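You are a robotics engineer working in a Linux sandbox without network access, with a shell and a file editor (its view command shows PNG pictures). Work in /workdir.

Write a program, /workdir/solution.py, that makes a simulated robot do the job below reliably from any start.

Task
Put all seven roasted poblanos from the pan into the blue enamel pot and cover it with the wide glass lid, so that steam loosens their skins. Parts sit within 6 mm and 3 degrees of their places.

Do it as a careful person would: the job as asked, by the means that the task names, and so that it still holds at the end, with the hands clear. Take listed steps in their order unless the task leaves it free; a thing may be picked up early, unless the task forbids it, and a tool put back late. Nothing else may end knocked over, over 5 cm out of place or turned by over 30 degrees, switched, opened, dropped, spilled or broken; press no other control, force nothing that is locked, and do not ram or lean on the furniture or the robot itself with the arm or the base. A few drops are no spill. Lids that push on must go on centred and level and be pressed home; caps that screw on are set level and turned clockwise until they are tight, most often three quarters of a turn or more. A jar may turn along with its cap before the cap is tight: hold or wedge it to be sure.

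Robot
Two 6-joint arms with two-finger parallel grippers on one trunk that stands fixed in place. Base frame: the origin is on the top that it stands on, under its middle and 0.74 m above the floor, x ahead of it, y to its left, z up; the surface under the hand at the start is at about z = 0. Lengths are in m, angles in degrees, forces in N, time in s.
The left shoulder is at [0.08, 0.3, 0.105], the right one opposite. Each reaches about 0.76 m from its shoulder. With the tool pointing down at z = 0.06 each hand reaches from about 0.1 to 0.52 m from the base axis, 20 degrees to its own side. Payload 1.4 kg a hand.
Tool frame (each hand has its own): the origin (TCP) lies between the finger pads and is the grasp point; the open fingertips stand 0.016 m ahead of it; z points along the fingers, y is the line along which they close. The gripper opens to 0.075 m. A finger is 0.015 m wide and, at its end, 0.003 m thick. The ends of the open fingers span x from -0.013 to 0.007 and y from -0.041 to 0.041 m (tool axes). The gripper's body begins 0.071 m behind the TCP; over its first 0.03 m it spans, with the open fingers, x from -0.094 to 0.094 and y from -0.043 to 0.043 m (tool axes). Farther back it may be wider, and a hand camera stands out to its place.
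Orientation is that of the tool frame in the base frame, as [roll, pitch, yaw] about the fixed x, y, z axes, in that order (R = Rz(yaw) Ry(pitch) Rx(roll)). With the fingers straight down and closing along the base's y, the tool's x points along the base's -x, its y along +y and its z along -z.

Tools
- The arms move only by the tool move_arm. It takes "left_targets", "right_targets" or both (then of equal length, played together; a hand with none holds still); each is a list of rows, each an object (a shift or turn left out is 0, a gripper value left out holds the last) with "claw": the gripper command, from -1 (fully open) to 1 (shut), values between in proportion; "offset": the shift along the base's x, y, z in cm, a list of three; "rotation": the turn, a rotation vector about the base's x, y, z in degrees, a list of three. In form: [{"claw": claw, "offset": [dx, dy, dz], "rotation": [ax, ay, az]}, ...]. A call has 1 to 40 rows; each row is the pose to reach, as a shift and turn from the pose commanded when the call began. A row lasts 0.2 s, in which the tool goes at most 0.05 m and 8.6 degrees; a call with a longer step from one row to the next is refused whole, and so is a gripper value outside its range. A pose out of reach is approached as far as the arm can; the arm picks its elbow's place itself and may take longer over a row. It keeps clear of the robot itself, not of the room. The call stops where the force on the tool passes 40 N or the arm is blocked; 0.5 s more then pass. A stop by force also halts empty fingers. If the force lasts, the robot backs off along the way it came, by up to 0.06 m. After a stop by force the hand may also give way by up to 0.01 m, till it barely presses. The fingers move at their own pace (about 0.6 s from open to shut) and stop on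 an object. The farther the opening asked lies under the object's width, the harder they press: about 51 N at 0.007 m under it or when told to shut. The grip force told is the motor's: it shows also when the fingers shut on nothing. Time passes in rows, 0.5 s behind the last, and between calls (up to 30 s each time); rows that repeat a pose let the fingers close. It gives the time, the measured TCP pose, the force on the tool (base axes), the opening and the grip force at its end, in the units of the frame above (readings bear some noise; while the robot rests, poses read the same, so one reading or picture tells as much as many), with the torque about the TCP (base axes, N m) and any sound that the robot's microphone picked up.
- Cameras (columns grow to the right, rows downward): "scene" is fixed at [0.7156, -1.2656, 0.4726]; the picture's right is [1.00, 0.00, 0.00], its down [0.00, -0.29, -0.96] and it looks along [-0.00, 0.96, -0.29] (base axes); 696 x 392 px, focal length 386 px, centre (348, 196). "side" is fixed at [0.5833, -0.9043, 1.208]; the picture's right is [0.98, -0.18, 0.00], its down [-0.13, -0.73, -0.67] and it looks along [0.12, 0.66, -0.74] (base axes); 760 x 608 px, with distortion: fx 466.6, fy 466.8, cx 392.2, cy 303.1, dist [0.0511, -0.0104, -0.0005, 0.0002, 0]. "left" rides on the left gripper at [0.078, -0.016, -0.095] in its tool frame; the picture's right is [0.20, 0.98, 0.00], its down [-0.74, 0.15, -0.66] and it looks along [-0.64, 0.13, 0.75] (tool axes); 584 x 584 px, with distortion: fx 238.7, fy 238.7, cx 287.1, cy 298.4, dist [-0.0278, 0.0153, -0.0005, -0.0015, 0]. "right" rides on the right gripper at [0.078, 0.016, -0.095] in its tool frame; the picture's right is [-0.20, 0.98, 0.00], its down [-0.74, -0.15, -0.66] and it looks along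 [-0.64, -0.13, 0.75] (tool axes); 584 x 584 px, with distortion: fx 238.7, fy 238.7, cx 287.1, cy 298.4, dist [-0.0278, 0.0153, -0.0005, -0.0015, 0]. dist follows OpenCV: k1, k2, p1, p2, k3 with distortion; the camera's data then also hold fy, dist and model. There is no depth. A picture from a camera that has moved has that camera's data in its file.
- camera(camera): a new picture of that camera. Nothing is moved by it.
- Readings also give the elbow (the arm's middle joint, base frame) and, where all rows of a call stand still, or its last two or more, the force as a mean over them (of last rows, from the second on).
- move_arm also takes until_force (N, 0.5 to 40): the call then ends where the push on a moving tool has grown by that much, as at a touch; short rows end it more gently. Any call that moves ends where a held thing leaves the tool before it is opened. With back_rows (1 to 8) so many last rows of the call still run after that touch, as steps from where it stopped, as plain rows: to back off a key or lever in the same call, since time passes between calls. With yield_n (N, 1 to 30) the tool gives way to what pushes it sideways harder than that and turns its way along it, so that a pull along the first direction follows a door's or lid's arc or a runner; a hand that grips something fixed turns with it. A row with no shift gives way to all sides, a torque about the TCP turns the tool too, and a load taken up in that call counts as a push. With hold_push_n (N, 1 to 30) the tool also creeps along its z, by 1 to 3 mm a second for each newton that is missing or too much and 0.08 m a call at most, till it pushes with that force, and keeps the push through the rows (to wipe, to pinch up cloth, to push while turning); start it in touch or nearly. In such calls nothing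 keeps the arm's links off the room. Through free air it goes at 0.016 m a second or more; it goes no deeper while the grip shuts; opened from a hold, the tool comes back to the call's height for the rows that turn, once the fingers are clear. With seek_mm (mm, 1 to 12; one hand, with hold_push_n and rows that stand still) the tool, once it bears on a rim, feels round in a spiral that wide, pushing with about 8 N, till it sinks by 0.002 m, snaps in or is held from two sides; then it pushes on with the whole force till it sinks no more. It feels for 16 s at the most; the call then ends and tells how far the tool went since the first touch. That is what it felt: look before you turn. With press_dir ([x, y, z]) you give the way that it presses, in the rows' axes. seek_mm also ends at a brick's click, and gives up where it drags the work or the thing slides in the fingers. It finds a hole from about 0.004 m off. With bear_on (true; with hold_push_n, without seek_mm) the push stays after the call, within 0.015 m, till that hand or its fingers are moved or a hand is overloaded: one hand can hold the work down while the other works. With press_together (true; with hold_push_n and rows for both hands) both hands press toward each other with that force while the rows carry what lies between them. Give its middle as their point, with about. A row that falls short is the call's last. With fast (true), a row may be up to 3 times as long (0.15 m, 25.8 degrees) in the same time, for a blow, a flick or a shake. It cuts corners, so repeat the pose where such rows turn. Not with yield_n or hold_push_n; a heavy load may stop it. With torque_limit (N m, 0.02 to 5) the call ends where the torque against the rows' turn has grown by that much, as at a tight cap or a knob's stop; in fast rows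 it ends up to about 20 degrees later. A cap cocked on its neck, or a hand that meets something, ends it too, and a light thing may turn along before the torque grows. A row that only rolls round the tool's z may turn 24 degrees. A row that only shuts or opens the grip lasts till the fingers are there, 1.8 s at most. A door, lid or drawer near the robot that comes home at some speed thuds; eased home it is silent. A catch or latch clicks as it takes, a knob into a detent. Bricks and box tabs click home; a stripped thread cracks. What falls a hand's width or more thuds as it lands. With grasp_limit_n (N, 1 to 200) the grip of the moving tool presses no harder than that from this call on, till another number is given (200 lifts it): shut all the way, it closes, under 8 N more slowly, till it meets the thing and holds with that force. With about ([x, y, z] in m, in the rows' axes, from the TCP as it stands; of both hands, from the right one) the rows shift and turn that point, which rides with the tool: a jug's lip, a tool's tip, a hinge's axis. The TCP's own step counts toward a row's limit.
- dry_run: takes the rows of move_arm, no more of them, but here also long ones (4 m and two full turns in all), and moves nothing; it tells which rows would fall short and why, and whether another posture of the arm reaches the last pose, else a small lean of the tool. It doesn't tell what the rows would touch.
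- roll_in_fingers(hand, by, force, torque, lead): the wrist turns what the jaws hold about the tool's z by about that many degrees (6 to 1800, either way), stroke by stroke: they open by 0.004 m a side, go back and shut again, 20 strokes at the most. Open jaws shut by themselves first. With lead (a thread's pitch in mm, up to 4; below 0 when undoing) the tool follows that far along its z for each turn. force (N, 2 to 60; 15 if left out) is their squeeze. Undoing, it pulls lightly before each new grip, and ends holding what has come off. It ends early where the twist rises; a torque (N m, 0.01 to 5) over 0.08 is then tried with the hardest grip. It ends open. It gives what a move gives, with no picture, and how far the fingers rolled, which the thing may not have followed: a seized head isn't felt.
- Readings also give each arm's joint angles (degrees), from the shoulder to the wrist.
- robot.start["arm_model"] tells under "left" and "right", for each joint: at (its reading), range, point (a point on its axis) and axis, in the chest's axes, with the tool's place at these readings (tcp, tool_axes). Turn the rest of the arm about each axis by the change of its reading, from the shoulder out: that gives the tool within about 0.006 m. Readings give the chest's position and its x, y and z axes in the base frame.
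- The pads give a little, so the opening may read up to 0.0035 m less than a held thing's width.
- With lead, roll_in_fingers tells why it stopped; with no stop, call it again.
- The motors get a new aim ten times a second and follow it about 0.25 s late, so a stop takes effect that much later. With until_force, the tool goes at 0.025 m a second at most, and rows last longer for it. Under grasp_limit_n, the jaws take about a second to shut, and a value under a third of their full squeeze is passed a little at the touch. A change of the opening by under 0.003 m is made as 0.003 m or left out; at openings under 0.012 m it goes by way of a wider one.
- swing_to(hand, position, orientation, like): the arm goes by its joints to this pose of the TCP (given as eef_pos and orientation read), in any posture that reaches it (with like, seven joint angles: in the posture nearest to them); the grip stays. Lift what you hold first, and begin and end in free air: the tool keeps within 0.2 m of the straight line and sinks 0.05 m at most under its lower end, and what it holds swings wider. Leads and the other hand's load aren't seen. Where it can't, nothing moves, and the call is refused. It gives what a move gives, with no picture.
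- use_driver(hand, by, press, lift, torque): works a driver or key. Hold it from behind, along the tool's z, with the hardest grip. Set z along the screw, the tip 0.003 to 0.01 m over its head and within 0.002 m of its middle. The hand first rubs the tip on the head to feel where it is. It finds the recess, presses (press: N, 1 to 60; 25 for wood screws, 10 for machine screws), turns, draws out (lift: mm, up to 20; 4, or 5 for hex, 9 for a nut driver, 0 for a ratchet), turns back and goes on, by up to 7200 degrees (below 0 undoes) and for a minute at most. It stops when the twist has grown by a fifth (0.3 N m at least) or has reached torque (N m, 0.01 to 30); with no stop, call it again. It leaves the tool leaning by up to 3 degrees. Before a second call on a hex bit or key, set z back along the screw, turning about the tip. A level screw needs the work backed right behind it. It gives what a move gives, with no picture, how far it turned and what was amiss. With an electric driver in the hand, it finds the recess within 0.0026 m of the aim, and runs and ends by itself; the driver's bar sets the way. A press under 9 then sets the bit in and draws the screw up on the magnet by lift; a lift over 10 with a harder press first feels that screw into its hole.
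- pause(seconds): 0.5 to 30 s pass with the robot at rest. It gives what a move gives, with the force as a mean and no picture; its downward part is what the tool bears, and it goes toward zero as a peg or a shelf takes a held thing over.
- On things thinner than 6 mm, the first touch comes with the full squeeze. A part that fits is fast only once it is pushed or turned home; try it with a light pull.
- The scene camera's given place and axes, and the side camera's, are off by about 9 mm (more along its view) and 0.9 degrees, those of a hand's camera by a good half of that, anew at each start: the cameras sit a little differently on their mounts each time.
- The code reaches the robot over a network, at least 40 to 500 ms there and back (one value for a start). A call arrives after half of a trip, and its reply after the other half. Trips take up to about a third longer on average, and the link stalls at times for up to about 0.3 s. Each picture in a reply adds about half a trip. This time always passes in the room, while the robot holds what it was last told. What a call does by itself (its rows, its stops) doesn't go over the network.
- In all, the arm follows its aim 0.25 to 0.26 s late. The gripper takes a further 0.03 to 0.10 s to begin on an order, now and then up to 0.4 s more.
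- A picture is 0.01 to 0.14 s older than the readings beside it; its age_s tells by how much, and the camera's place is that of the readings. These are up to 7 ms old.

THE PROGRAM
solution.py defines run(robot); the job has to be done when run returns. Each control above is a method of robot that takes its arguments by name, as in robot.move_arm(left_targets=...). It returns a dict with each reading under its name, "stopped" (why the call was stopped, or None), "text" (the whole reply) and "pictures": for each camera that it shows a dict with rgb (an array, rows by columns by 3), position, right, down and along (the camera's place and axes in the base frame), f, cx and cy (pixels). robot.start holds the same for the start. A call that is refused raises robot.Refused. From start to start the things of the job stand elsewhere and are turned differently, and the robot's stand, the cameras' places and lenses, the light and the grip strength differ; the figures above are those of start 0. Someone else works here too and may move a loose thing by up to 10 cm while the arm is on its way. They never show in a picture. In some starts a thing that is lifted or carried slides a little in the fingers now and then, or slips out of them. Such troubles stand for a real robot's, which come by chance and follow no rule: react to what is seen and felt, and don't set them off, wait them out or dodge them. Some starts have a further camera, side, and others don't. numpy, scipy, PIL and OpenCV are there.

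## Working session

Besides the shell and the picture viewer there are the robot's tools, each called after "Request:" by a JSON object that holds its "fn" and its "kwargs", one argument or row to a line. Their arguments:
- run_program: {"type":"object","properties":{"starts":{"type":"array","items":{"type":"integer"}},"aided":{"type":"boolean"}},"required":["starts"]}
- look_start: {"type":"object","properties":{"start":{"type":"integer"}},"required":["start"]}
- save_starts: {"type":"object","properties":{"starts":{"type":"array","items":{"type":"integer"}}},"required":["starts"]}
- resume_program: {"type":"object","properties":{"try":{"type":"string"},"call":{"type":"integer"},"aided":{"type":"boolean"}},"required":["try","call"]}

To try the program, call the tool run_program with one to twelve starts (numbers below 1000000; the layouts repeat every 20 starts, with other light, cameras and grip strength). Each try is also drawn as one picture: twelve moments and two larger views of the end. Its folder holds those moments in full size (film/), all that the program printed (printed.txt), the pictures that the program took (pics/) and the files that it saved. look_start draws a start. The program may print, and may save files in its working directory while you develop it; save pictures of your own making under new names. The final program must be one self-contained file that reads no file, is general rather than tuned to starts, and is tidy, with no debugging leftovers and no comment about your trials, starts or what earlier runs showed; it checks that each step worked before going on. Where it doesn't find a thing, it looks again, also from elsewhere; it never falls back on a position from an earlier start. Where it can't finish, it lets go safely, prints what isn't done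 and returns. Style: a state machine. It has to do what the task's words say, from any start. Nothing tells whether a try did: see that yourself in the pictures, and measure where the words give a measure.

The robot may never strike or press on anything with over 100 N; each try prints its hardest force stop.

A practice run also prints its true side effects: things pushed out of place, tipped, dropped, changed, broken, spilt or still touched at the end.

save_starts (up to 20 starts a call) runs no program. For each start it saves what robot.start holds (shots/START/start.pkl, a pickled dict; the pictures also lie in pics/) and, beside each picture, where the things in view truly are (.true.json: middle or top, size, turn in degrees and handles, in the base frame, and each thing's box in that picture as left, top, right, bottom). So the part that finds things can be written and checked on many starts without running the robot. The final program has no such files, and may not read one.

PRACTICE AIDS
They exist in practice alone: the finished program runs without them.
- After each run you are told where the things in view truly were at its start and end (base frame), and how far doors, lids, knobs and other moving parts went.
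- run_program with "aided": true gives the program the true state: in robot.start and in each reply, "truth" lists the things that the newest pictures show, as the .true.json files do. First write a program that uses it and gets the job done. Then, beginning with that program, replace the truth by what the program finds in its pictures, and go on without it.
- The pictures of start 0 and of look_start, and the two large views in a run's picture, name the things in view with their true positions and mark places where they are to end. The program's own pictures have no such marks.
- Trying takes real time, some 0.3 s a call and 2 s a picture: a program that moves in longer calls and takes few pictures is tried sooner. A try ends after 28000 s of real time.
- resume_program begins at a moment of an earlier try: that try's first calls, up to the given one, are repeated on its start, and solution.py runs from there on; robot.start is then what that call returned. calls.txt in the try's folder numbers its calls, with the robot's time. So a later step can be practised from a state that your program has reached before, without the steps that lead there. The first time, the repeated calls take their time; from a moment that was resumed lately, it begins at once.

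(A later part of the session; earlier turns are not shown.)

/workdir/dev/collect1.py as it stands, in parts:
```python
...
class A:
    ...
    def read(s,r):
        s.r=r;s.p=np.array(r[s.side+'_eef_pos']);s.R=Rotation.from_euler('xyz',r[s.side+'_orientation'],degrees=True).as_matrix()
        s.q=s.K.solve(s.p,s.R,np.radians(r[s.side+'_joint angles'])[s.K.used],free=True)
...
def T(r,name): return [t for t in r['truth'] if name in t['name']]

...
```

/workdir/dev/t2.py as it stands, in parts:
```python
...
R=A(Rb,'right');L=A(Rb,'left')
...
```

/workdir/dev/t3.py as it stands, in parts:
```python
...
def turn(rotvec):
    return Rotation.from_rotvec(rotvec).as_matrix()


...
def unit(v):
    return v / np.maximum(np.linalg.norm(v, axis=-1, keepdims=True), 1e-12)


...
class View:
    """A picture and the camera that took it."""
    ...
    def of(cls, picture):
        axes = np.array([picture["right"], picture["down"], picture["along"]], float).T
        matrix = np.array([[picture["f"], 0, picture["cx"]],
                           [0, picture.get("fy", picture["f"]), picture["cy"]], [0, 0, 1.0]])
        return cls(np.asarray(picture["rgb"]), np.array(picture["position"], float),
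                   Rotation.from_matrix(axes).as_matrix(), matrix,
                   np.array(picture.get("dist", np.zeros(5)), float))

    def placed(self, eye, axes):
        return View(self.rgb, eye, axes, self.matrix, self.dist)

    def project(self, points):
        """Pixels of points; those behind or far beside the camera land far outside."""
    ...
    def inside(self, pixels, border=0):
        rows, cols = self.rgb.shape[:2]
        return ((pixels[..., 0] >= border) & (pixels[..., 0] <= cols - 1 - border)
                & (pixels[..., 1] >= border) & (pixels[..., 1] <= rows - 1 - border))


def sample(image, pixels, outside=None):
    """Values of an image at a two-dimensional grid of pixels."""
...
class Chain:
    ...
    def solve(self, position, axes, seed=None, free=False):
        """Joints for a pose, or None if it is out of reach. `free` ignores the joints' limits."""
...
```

```bash
cd /workdir; cat > dev/p2_fit.py <<'E'


# ---------------------------------------------------------------- fitting outlines to edges

def brightness(colour):
    return colour.mean(-1)


def blueness(colour):
    red, green, blue = np.moveaxis(colour, -1, 0)
    return (blue - np.maximum(red, green)) / (blue + 12.0)


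def greenness(colour):
    return (colour[..., 1] - colour[..., 0]) / (colour[..., 1] + 12.0)


def ramp(value, low, high):
    return np.clip((value - low) / (high - low), 0.0, 1.0)


def dark_inside(inner, outer):
    return ramp(np.log((brightness(outer) + 8) / (brightness(inner) + 8)), 0.05, 0.45)


def blue_inside(inner, outer):
    return ramp(blueness(inner) - blueness(outer), 0.05, 0.3)


def rim_inside(inner, outer):
    """The pot's black rim against its own blue wall or against whatever lies behind it."""
    return np.maximum(blue_inside(outer, inner), dark_inside(inner, outer) * ramp(blueness(outer), 0.3, 0.1))


def any_contrast(inner, outer):
    return ramp(np.linalg.norm(inner - outer, axis=-1) / (brightness(inner + outer) + 30), 0.02, 0.14)


def steel_inside(inner, outer):
    tinted = ramp(greenness(outer) - greenness(inner), 0.01, 0.08)
    return any_contrast(inner, outer) * ramp(blueness(inner), 0.3, 0.15) * (0.6 + 0.4 * tinted)


def steel_outside(inner, outer):
    return steel_inside(outer, inner)


def find_edges(view, pixels, normals, raters, reach):
    """Edges across an outline: for each its outline point, its distance in pixels and a rating."""
    steps = np.arange(-reach - 3, reach + 3.01, 0.5)
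    image = view.rgb.astype(np.float32)
    along = normals @ np.array([[0.0, 1.0], [-1.0, 0.0]])
    grid = pixels[:, None] + steps[:, None] * normals[:, None]
    profile = np.mean([sample(image, grid + k * along[:, None]) for k in (-1.5, -0.5, 0.5, 1.5)], axis=0)
    slope = np.linalg.norm(ndimage.gaussian_filter1d(profile, 1.5, axis=1, order=1), axis=2)
    left, middle, right = slope[:, 4:-6], slope[:, 5:-5], slope[:, 6:-4]
    point, step = np.nonzero((middle > left) & (middle >= right) & (middle > 0.8))
    left, middle, right = left[point, step], middle[point, step], right[point, step]
    step = step + 5
    distance = steps[step] + 0.25 * (left - right) / (left - 2 * middle + right)
    inner = profile[point, step - 3] + profile[point, step - 4]
    outer = profile[point, step + 3] + profile[point, step + 4]
    rating = np.zeros(len(point))
    for rater in set(raters):
        mine = raters[point] == rater
        rating[mine] = rater(inner[mine] / 2, outer[mine] / 2)
    good = (rating > 0.1) & view.inside(pixels[point] + distance[:, None] * normals[point], 2)
    return point[good], distance[good], rating[good]


def best_shift(slopes, prior, edges, width):
    """The change of parameters that lays most outline points on edges, by sampling and reweighting."""
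    point, distance, rating = edges
    count, size = slopes.shape
    rows = slopes[point]
    first = np.flatnonzero(np.r_[True, np.diff(point) > 0])

    def merit(shifts):
        fit = rating * np.exp(-0.5 * ((shifts @ rows.T - distance) / width) ** 2)
        return np.maximum.reduceat(fit, first, axis=1).sum(1) - 0.004 * count * ((shifts - prior) ** 2).sum(1)

    def polish(shift):
        for spread in (2.0, 1.5, 1.0, 1.0, 1.0):
            weight = 0.5 * rating * np.exp(-0.5 * ((rows @ shift - distance) / (spread * width)) ** 2)
            shift = np.linalg.solve((rows.T * weight) @ rows + np.eye(size), rows.T @ (weight * distance) + prior)
        return shift

    picks = np.random.default_rng(0).choice(len(point), (3000, size), p=rating ** 2 / (rating ** 2).sum())
    picked = rows[picks]
    guesses = np.linalg.solve(picked.transpose(0, 2, 1) @ picked + np.eye(size),
                              picked.transpose(0, 2, 1) @ distance[picks][..., None] + prior[:, None])[..., 0]
    leaders = guesses[np.argsort(-merit(guesses))[:12]]
    shifts = np.array([polish(shift) for shift in [np.zeros(size), *leaders]])
    return shifts[np.argmax(merit(shifts))]


def fit_outline(views, outline, guess, spread, reach, hidden=None):
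    """Fits the parameters of an outline to the edges in one or more pictures taken alike.

    `outline(parameters)` gives pixels, outward normals and an edge rater for each point.
    Returns the parameters, the share of the visible outline that lies on edges, and the share
    of the outline that is visible.
    """
    guess, spread = np.array(guess, float), np.array(spread, float)
    values = guess.copy()
    for stage_reach, width in ((reach, 1.5), (7, 0.9), (3, 0.7), (2, None)):
        pixels, normals, raters = outline(values)
        seen = views[0].inside(pixels, 3)
        if hidden is not None:
            seen &= sample(hidden, pixels[None], 1)[0] == 0
        if seen.sum() < 15:
            return values, 0.0, 0.0
        found = [find_edges(view, pixels[seen], normals[seen], raters[seen], stage_reach) for view in views]
        point, distance, rating = (np.concatenate(part) for part in zip(*found))
        if len(point) < 15:
            return values, 0.0, seen.mean()
        if width is None:
            support = np.zeros(seen.sum())
            np.maximum.at(support, point, np.minimum(2 * rating, 1.0) * (np.abs(distance) < 1.2))
            return values, support.mean(), seen.mean()
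        slopes = np.array([((outline(values + 1e-3 * step)[0] - pixels) * normals).sum(1)[seen] / 1e-3
                           for step in np.diag(spread)]).T
        order = np.argsort(point, kind="stable")
        values = values + spread * best_shift(np.clip(slopes, -300, 300), (guess - values) / spread,
                                              (point[order], distance[order], rating[order]), width)


def projected(view, points, tangents, outward):
    """Pixels and outward picture normals of points on a curve."""
    pixels = view.project(points)
    along = unit(view.project(points + 1e-4 * tangents) - pixels)
    normals = along @ np.array([[0.0, 1.0], [-1.0, 0.0]])
    side = np.sign(((view.project(points + 1e-4 * outward) - pixels) * normals).sum(1))
    return pixels, normals * side[:, None]
E
cat dev/p1_geom.py dev/p2_fit.py > dev/t3.py; cat >> dev/t3.py <<'E'
import pickle,time
from scipy.optimize import least_squares
np.set_printoptions(precision=4,suppress=True,linewidth=200)
def segs(S):
    # far inner edge, outer edge (two pieces), tip ; S: shape params for finger near camera / far from camera
    out=[]
    for s,p in ((1,S[:7]),(-1,S[7:])):
        out+= [((p[0],s*0.0375,0.011),(p[1],s*0.0375,-0.035),(0,-s,0),16),
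               ((0.007,s*p[2],0.012),(0.007,s*p[3],-0.010),(0,s,0),8),
               ((0.007,s*p[4],-0.016),(0.009,s*p[5],-0.046),(0,s,0),12),
               ((0.006,s*0.0382,p[6]),(0.006,s*0.0398,p[6]),(0,0,1),3)]
    return out
S=np.array([-0.009,-0.04,0.0405,0.044,0.046,0.056,0.016]*2)
def finger_outline(view,S):
    P=[];Tn=[];O=[]
    for a,b,o,n in segs(S):
        P.append(np.linspace(a,b,n)); Tn.append(np.tile(unit(np.subtract(b,a)),(n,1))); O.append(np.tile(o,(n,1)))
    px,nr=projected(view,np.vstack(P),np.vstack(Tn),np.vstack(O))
    return px,nr,np.full(len(px),dark_inside)
data=[]
for i in range(20):
    st=pickle.load(open(f'shots/{i}/start.pkl','rb'))
    for h in ('left','right'):
        v=View.of(st['pictures'][h]); R=Rotation.from_euler('xyz',st[h+'_orientation'],degrees=True).as_matrix(); t=np.array(st[h+'_eef_pos'])
        data.append((i,h,v,R.T@(v.eye-t),R.T@v.axes))
cam=lambda d,x: d[2].placed(d[3]+x[:3],turn(x[3:6])@d[4])
sp=np.array([.006]*3+[.008]*3)
for it in range(4):
    X=[];obs=[];t0=time.time();Q=[]
    for d in data:
        x,q,vis=fit_outline([d[2]],lambda x:finger_outline(cam(d,x),S),np.zeros(6),sp,30)
        px,nr,ra=finger_outline(cam(d,x),S); pt,di,rt=find_edges(d[2],px,nr,ra,3)
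        obs.append((pt,px[pt]+di[:,None]*nr[pt],nr[pt],rt)); X.append(x);Q.append(q)
    X=np.array(X); print(time.time()-t0,np.round(Q,2))
    def res(z):
        r=[]
        for k,(d,o) in enumerate(zip(data,obs)):
            x=z[14+6*k:20+6*k]; px=finger_outline(cam(d,x),z[:14])[0][o[0]]
            r.append(((px-o[1])*o[2]).sum(1)*o[3]); r.append(x/sp*0.5)
        r.append([(z[6]+z[13]-0.032)*1e5,(z[2]-z[9])*2e3])
        return np.concatenate(r)
    from scipy.sparse import lil_matrix
    z0=np.r_[S,X.ravel()]; sp_=lil_matrix((len(res(z0)),len(z0))); sp_[:,:14]=1; r0=0
    for k,o in enumerate(obs): n=len(o[0])+6; sp_[r0:r0+n,14+6*k:20+6*k]=1; r0+=n
    s=least_squares(res,z0,jac_sparsity=sp_,loss='soft_l1',f_scale=0.5,x_scale=1e-3,max_nfev=15); S=s.x[:14]; X=s.x[14:].reshape(-1,6)
    print(S,np.median(np.abs(s.fun)))
print('mean L',X[0::2].mean(0),'R',X[1::2].mean(0),'sd',X.std(0))
ims=[]
for d,x in list(zip(data,X))[:12]:
    im=cv2.resize(d[2].rgb[230:430,110:480,::-1],None,fx=1.2,fy=1.2)
    for u in finger_outline(cam(d,x),S)[0]: cv2.circle(im,(int((u[0]-110+.5)*1.2),int((u[1]-230+.5)*1.2)),1,(0,0,255),-1)
    ims.append(im)
cv2.imwrite('dev/v.png',np.vstack([np.hstack(ims[i:i+4]) for i in range(0,12,4)]))
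E
python3 dev/t3.py
```

```text
1.3342130184173584 [0.99 0.7  0.76 0.88 0.96 0.91 0.97 0.95 0.96 0.81 0.94 0.81 0.99 0.91 0.77 0.82 0.96 0.95 1.   0.81 0.86 0.82 0.95 0.86 0.96 0.9  0.92 0.77 0.94 0.82 0.96 0.88 0.99 0.82 0.72 0.97 0.56 0.88 0.5
 0.94]
[-0.0125 -0.0451  0.0396  0.0434  0.0455  0.0558  0.0162 -0.0119 -0.0453  0.0396  0.0434  0.0454  0.0556  0.0158] 0.16909582561145522
1.2404401302337646 [1.   0.77 0.73 0.95 1.   0.93 1.   0.95 0.97 0.9  0.99 0.93 1.   0.95 0.81 0.9  1.   0.93 1.   0.84 0.97 0.89 0.99 0.94 1.   0.91 0.99 0.8  0.99 0.89 1.   0.89 0.99 0.89 0.72 0.98 0.61 0.9  0.64
 0.94]
[-0.0134 -0.0453  0.0394  0.0433  0.0453  0.0556  0.0162 -0.0125 -0.0452  0.0396  0.0433  0.0453  0.0554  0.0158] 0.1647779982090922
1.3423964977264404 [1.   0.77 0.76 0.97 1.   0.93 1.   0.98 0.99 0.88 0.99 0.9  1.   0.92 0.8  0.91 1.   0.93 1.   0.83 0.99 0.91 0.98 0.94 1.   0.94 1.   0.79 1.   0.88 1.   0.92 0.99 0.9  0.75 0.98 0.61 0.9  0.64
 0.94]
[-0.0135 -0.0453  0.0394  0.0433  0.0453  0.0556  0.0161 -0.0125 -0.0451  0.0396  0.0433  0.0453  0.0554  0.0159] 0.16649886651497167
1.267319917678833 [1.   0.77 0.76 0.97 1.   0.93 0.99 0.97 0.99 0.88 0.99 0.9  1.   0.94 0.8  0.91 1.   0.93 1.   0.83 0.99 0.91 0.98 0.94 1.   0.94 1.   0.79 1.   0.88 1.   0.92 0.99 0.9  0.75 0.98 0.61 0.9  0.64
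 0.95]
[-0.0135 -0.0453  0.0394  0.0433  0.0453  0.0556  0.0161 -0.0125 -0.0451  0.0396  0.0433  0.0453  0.0554  0.0159] 0.1670012588052605
mean L [-0.0021  0.0004  0.0039  0.0095  0.0057  0.0004] R [-0.0016 -0.0003  0.0035 -0.0075  0.0042 -0.0002] sd [0.0029 0.0031 0.0049 0.0101 0.0053 0.0044]
```

View /workdir/dev/v.png

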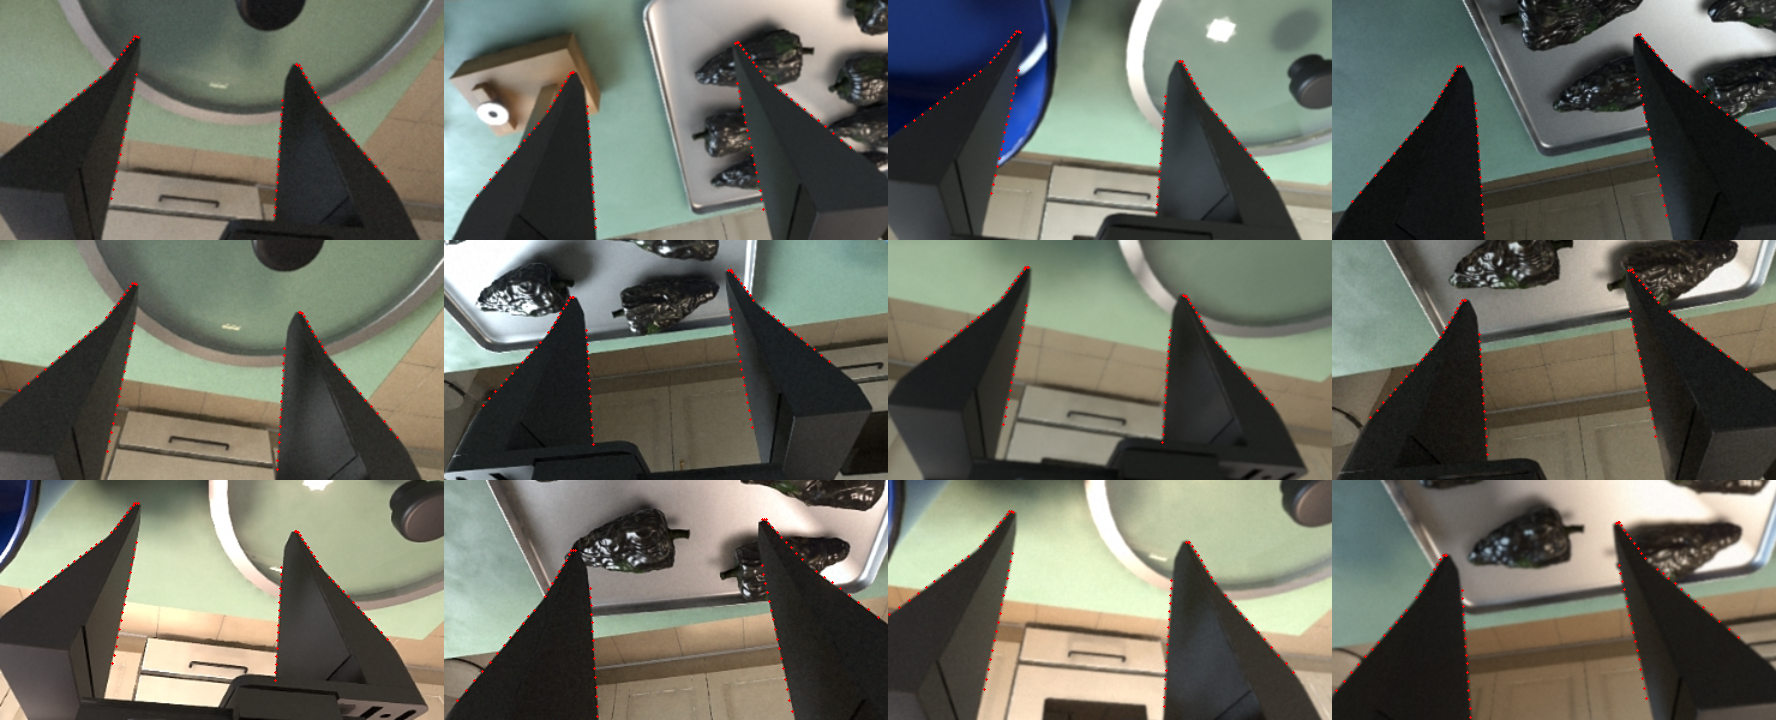

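```bash
cd /workdir; python3 - <<'E'
s=open('dev/t3.py').read()
a=s.index('def segs'); b=s.index('def finger_outline')
s=s[:a]+'''def segs(S):
    out=[]; p=S
    for s in (1,-1):
        out+= [((p[0],s*p[7],0.011),(p[1],s*p[8],-0.035),(0,-s,0),16),
               ((p[9],s*p[2],0.012),(p[9],s*p[3],-0.010),(0,s,0),8),
               ((p[9],s*p[4],-0.016),(p[10],s*p[5],-0.046),(0,s,0),12),
               ((p[9]-.001,s*(p[2]-0.0017),p[6]),(p[9]-.001,s*(p[2]-0.0005),p[6]),(0,0,1),3)]
    return out
S=np.array([-0.013,-0.045,0.0408,0.0445,0.0468,0.057,0.016,0.0385,0.0385,0.007,0.009,0,0,0])
'''+s[b:]
s=s.replace("r.append([(z[6]+z[13]-0.032)*1e5,(z[2]-z[9])*2e3])","r.append([(z[6]-0.016)*1e4,(z[9]-0.007)*1e3]); r.append(z[11:14])")
s=s.replace("x/sp*0.5","x/sp*1.0").replace("jac_sparsity=sp_,loss='soft_l1',f_scale=0.5,x_scale=1e-3,max_nfev=15","jac_sparsity=sp_,tr_options=dict(atol=1e-12,btol=1e-12,maxiter=3000),x_scale='jac',max_nfev=15")
s=s.replace("pt,di,rt=find_edges(d[2],px,nr,ra,3)","pt,di,rt=find_edges(d[2],px,nr,ra,3); k=abs(di)<1.2; pt,di,rt=pt[k],di[k],rt[k]").replace("print(time.time()-t0,np.round(Q,2))","print(np.mean(Q))")
open('dev/t3.py','w').write(s)
E
python3 dev/t3.py
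```

```text
0.9135023535396426
[-0.0085 -0.0495  0.0407  0.0446  0.0465  0.0588  0.016   0.0373  0.0397  0.0066  0.0067  0.      0.      0.    ] 0.08879631280889688
0.9189268382027365
[-0.008  -0.0499  0.0407  0.0446  0.0465  0.0589  0.016   0.0373  0.0398  0.0066  0.0066  0.      0.      0.    ] 0.09964529629543488
0.91856892678218
[-0.008  -0.0499  0.0407  0.0446  0.0465  0.0589  0.016   0.0373  0.0398  0.0066  0.0066  0.      0.      0.    ] 0.10132547114738098
0.9186764088005592
[-0.008  -0.0499  0.0407  0.0446  0.0465  0.0589  0.016   0.0373  0.0398  0.0066  0.0066  0.      0.      0.    ] 0.10092818888078792
mean L [ 0.0002 -0.0009  0.001  -0.0014  0.0006  0.0003] R [ 0.0006  0.0008  0.0007 -0.0012 -0.      0.0003] sd [0.0031 0.0034 0.005  0.0043 0.0036 0.0034]
```

```bash
cd /workdir; ls; ls dev runs; cat dev/p1_geom.py; cat dev/p2_fit.py
```

```text
dev
pics
runs
shots
solution.py
start0
dev:
all_left.png
all_right.png
all_scene.png
all_side.png
base0.py
cam0.py
collect1.py
crop.py
findview.py
kin.py
p1_geom.py
p2_fit.py
show.py
summ.py
t1.py
t2.py
t3.py
v.png
v2.png

runs:
002_start5
003_start5
004_start5
005_start0
005_start1
005_start10
005_start12
005_start17
005_start3
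005_start4
005_start9
import cv2
import numpy as np
from scipy import ndimage
from scipy.spatial.transform import Rotation

UP = np.array([0.0, 0.0, 1.0])
TOOL_DOWN = np.diag([-1.0, 1.0, -1.0])


def turn(rotvec):
    return Rotation.from_rotvec(rotvec).as_matrix()


def turn_between(start, end):
    return Rotation.from_matrix(end @ start.T).as_rotvec()


def unit(v):
    return v / np.maximum(np.linalg.norm(v, axis=-1, keepdims=True), 1e-12)


def heading(angle):
    return np.array([np.cos(angle), np.sin(angle), 0.0])


def tool_axes(yaw, lean=0.0, toward=0.0):
    """Fingers down with the camera facing `yaw`, then leant by `lean` to the side `toward`."""
    return turn(lean * np.cross(heading(toward), UP)) @ turn(yaw * UP) @ TOOL_DOWN


class View:
    """A picture and the camera that took it."""

    def __init__(self, rgb, eye, axes, matrix, dist):
        self.rgb, self.eye, self.axes, self.matrix, self.dist = rgb, eye, axes, matrix, dist

    @classmethod
    def of(cls, picture):
        axes = np.array([picture["right"], picture["down"], picture["along"]], float).T
        matrix = np.array([[picture["f"], 0, picture["cx"]],
                           [0, picture.get("fy", picture["f"]), picture["cy"]], [0, 0, 1.0]])
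        return cls(np.asarray(picture["rgb"]), np.array(picture["position"], float),
                   Rotation.from_matrix(axes).as_matrix(), matrix,
                   np.array(picture.get("dist", np.zeros(5)), float))

    def placed(self, eye, axes):
        return View(self.rgb, eye, axes, self.matrix, self.dist)

    def project(self, points):
        """Pixels of points; those behind or far beside the camera land far outside."""
        local = (np.asarray(points) - self.eye) @ self.axes
        depth = np.maximum(local[..., 2], 1e-6)
        x, y = local[..., 0] / depth, local[..., 1] / depth
        r2 = x * x + y * y
        lost = r2 > 4.0
        r2 = np.minimum(r2, 4.0)
        k1, k2, p1, p2, k3 = self.dist
        radial = 1 + r2 * (k1 + r2 * (k2 + r2 * k3))
        pixels = np.stack([x * radial + 2 * p1 * x * y + p2 * (r2 + 2 * x * x),
                           y * radial + p1 * (r2 + 2 * y * y) + 2 * p2 * x * y], -1)
        pixels = pixels * np.diag(self.matrix)[:2] + self.matrix[:2, 2]
        pixels[lost] = -5000.0
        return pixels

    def rays(self, pixels):
        flat = cv2.undistortPoints(np.asarray(pixels, float).reshape(-1, 1, 2), self.matrix, self.dist)
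        flat = flat.reshape(-1, 2)
        return unit(np.c_[flat, np.ones(len(flat))] @ self.axes.T)

    def inside(self, pixels, border=0):
        rows, cols = self.rgb.shape[:2]
        return ((pixels[..., 0] >= border) & (pixels[..., 0] <= cols - 1 - border)
                & (pixels[..., 1] >= border) & (pixels[..., 1] <= rows - 1 - border))


def sample(image, pixels, outside=None):
    """Values of an image at a two-dimensional grid of pixels."""
    grid = np.ascontiguousarray(pixels, np.float32)
    if outside is None:
        return cv2.remap(image, grid, None, cv2.INTER_LINEAR, borderMode=cv2.BORDER_REPLICATE)
    return cv2.remap(image, grid, None, cv2.INTER_LINEAR, borderMode=cv2.BORDER_CONSTANT,
                     borderValue=outside)


class Chain:
    """Kinematics of one arm's six joints."""

    MARGIN = np.radians(3.5)
    STRAIGHT_ELBOW = np.radians(34)

    def __init__(self, start, side):
        model = start["arm_model"][side]
        self.used = [i for i, (low, high) in enumerate(model["range"]) if high > low]
        chest = np.array(start["chest position"], float)
        self.home = np.radians(model["at"])[self.used]
        self.points = np.array(model["point"])[self.used] + chest
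        self.axes = unit(np.array(model["axis"])[self.used])
        self.tcp = np.array(model["tcp"]) + chest
        self.tool = Rotation.from_matrix(np.array(model["tool_axes"]).T).as_matrix()
        self.limits = np.radians(model["range"])[self.used].T
        self.low, self.high = self.limits[0] + self.MARGIN, self.limits[1] - self.MARGIN
        self.low[2] = self.STRAIGHT_ELBOW
        self.foot = self.points[0]

    def links(self, joints):
        turned, shift = np.eye(3), np.zeros(3)
        points, axes = [], []
        for point, axis, step in zip(self.points, self.axes, turn(self.axes * (joints - self.home)[:, None])):
            points.append(turned @ point + shift)
            axes.append(turned @ axis)
            shift = shift + turned @ (point - step @ point)
            turned = turned @ step
        return turned @ self.tcp + shift, turned @ self.tool, np.array(points), np.array(axes)

    def pose(self, joints):
        return self.links(joints)[:2]

    def bearing(self, point):
        return np.arctan2(point[1] - self.foot[1], point[0] - self.foot[0])

    def solve(self, position, axes, seed=None, free=False):
        """Joints for a pose, or None if it is out of reach. `free` ignores the joints' limits."""
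        if seed is None:
            seed = self.seed(position, axes)
        joints = np.array(seed, float)
        for _ in range(40):
            at, tool, points, joint_axes = self.links(joints)
            error = np.r_[position - at, 0.2 * turn_between(tool, axes)]
            if np.linalg.norm(error) < 2e-5:
                break
            jacobian = np.vstack([np.cross(joint_axes, at - points).T, 0.2 * joint_axes.T])
            step = np.linalg.solve(jacobian.T @ jacobian + 2e-5 * np.eye(6), jacobian.T @ error)
            joints += step * min(1.0, 0.4 / np.abs(step).max())
            if joints[2] < 0.3:
                break
        if free:
            return joints
        joints[5] = (joints[5] + np.pi) % (2 * np.pi) - np.pi
        within = np.all(joints >= self.low) and np.all(joints <= self.high)
        return joints if within and np.linalg.norm(error) < 1e-3 else None

    def seed(self, position, axes):
        bearing = self.bearing(position)
        facing = np.arctan2(axes[1, 1], axes[0, 1]) - np.pi / 2
        roll = (facing - bearing + np.pi) % (2 * np.pi) - np.pi
        up = np.sign(self.axes[0, 2])
        return np.array([up * bearing, 0.4, 1.3, 1.2, np.pi / 2, -up * roll])

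    def leaning(self, position, yaw, least=0.0, most=np.radians(56)):
        """Joints for the least outward lean that reaches a position, or None."""
        for lean in np.arange(least, most + 1e-6, np.radians(2)):
            joints = self.solve(position, tool_axes(yaw, lean, self.bearing(position)))
            if joints is not None:
                return joints
        return None


# ---------------------------------------------------------------- fitting outlines to edges

def brightness(colour):
    return colour.mean(-1)


def blueness(colour):
    red, green, blue = np.moveaxis(colour, -1, 0)
    return (blue - np.maximum(red, green)) / (blue + 12.0)


def greenness(colour):
    return (colour[..., 1] - colour[..., 0]) / (colour[..., 1] + 12.0)


def ramp(value, low, high):
    return np.clip((value - low) / (high - low), 0.0, 1.0)


def dark_inside(inner, outer):
    return ramp(np.log((brightness(outer) + 8) / (brightness(inner) + 8)), 0.05, 0.45)


def blue_inside(inner, outer):
    return ramp(blueness(inner) - blueness(outer), 0.05, 0.3)


def rim_inside(inner, outer):
    """The pot's black rim against its own blue wall or against whatever lies behind it."""
    return np.maximum(blue_inside(outer, inner), dark_inside(inner, outer) * ramp(blueness(outer), 0.3, 0.1))


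def any_contrast(inner, outer):
    return ramp(np.linalg.norm(inner - outer, axis=-1) / (brightness(inner + outer) + 30), 0.02, 0.14)


def steel_inside(inner, outer):
    tinted = ramp(greenness(outer) - greenness(inner), 0.01, 0.08)
    return any_contrast(inner, outer) * ramp(blueness(inner), 0.3, 0.15) * (0.6 + 0.4 * tinted)


def steel_outside(inner, outer):
    return steel_inside(outer, inner)


def find_edges(view, pixels, normals, raters, reach):
    """Edges across an outline: for each its outline point, its distance in pixels and a rating."""
    steps = np.arange(-reach - 3, reach + 3.01, 0.5)
    image = view.rgb.astype(np.float32)
    along = normals @ np.array([[0.0, 1.0], [-1.0, 0.0]])
    grid = pixels[:, None] + steps[:, None] * normals[:, None]
    profile = np.mean([sample(image, grid + k * along[:, None]) for k in (-1.5, -0.5, 0.5, 1.5)], axis=0)
    slope = np.linalg.norm(ndimage.gaussian_filter1d(profile, 1.5, axis=1, order=1), axis=2)
    left, middle, right = slope[:, 4:-6], slope[:, 5:-5], slope[:, 6:-4]
    point, step = np.nonzero((middle > left) & (middle >= right) & (middle > 0.8))
    left, middle, right = left[point, step], middle[point, step], right[point, step]
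    step = step + 5
    distance = steps[step] + 0.25 * (left - right) / (left - 2 * middle + right)
    inner = profile[point, step - 3] + profile[point, step - 4]
    outer = profile[point, step + 3] + profile[point, step + 4]
    rating = np.zeros(len(point))
    for rater in set(raters):
        mine = raters[point] == rater
        rating[mine] = rater(inner[mine] / 2, outer[mine] / 2)
    good = (rating > 0.1) & view.inside(pixels[point] + distance[:, None] * normals[point], 2)
    return point[good], distance[good], rating[good]


def best_shift(slopes, prior, edges, width):
    """The change of parameters that lays most outline points on edges, by sampling and reweighting."""
    point, distance, rating = edges
    count, size = slopes.shape
    rows = slopes[point]
    first = np.flatnonzero(np.r_[True, np.diff(point) > 0])

    def merit(shifts):
        fit = rating * np.exp(-0.5 * ((shifts @ rows.T - distance) / width) ** 2)
        return np.maximum.reduceat(fit, first, axis=1).sum(1) - 0.004 * count * ((shifts - prior) ** 2).sum(1)

    def polish(shift):
        for spread in (2.0, 1.5, 1.0, 1.0, 1.0):
            weight = 0.5 * rating * np.exp(-0.5 * ((rows @ shift - distance) / (spread * width)) ** 2)
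            shift = np.linalg.solve((rows.T * weight) @ rows + np.eye(size), rows.T @ (weight * distance) + prior)
        return shift

    picks = np.random.default_rng(0).choice(len(point), (3000, size), p=rating ** 2 / (rating ** 2).sum())
    picked = rows[picks]
    guesses = np.linalg.solve(picked.transpose(0, 2, 1) @ picked + np.eye(size),
                              picked.transpose(0, 2, 1) @ distance[picks][..., None] + prior[:, None])[..., 0]
    leaders = guesses[np.argsort(-merit(guesses))[:12]]
    shifts = np.array([polish(shift) for shift in [np.zeros(size), *leaders]])
    return shifts[np.argmax(merit(shifts))]


def fit_outline(views, outline, guess, spread, reach, hidden=None):
    """Fits the parameters of an outline to the edges in one or more pictures taken alike.

    `outline(parameters)` gives pixels, outward normals and an edge rater for each point.
    Returns the parameters, the share of the visible outline that lies on edges, and the share
    of the outline that is visible.
    """
    guess, spread = np.array(guess, float), np.array(spread, float)
    values = guess.copy()
    for stage_reach, width in ((reach, 1.5), (7, 0.9), (3, 0.7), (2, None)):
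        pixels, normals, raters = outline(values)
        seen = views[0].inside(pixels, 3)
        if hidden is not None:
            seen &= sample(hidden, pixels[None], 1)[0] == 0
        if seen.sum() < 15:
            return values, 0.0, 0.0
        found = [find_edges(view, pixels[seen], normals[seen], raters[seen], stage_reach) for view in views]
        point, distance, rating = (np.concatenate(part) for part in zip(*found))
        if len(point) < 15:
            return values, 0.0, seen.mean()
        if width is None:
            support = np.zeros(seen.sum())
            np.maximum.at(support, point, np.minimum(2 * rating, 1.0) * (np.abs(distance) < 1.2))
            return values, support.mean(), seen.mean()
        slopes = np.array([((outline(values + 1e-3 * step)[0] - pixels) * normals).sum(1)[seen] / 1e-3
                           for step in np.diag(spread)]).T
        order = np.argsort(point, kind="stable")
        values = values + spread * best_shift(np.clip(slopes, -300, 300), (guess - values) / spread,
                                              (point[order], distance[order], rating[order]), width)


def projected(view, points, tangents, outward):
    """Pixels and outward picture normals of points on a curve."""
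    pixels = view.project(points)
    along = unit(view.project(points + 1e-4 * tangents) - pixels)
    normals = along @ np.array([[0.0, 1.0], [-1.0, 0.0]])
    side = np.sign(((view.project(points + 1e-4 * outward) - pixels) * normals).sum(1))
    return pixels, normals * side[:, None]
```

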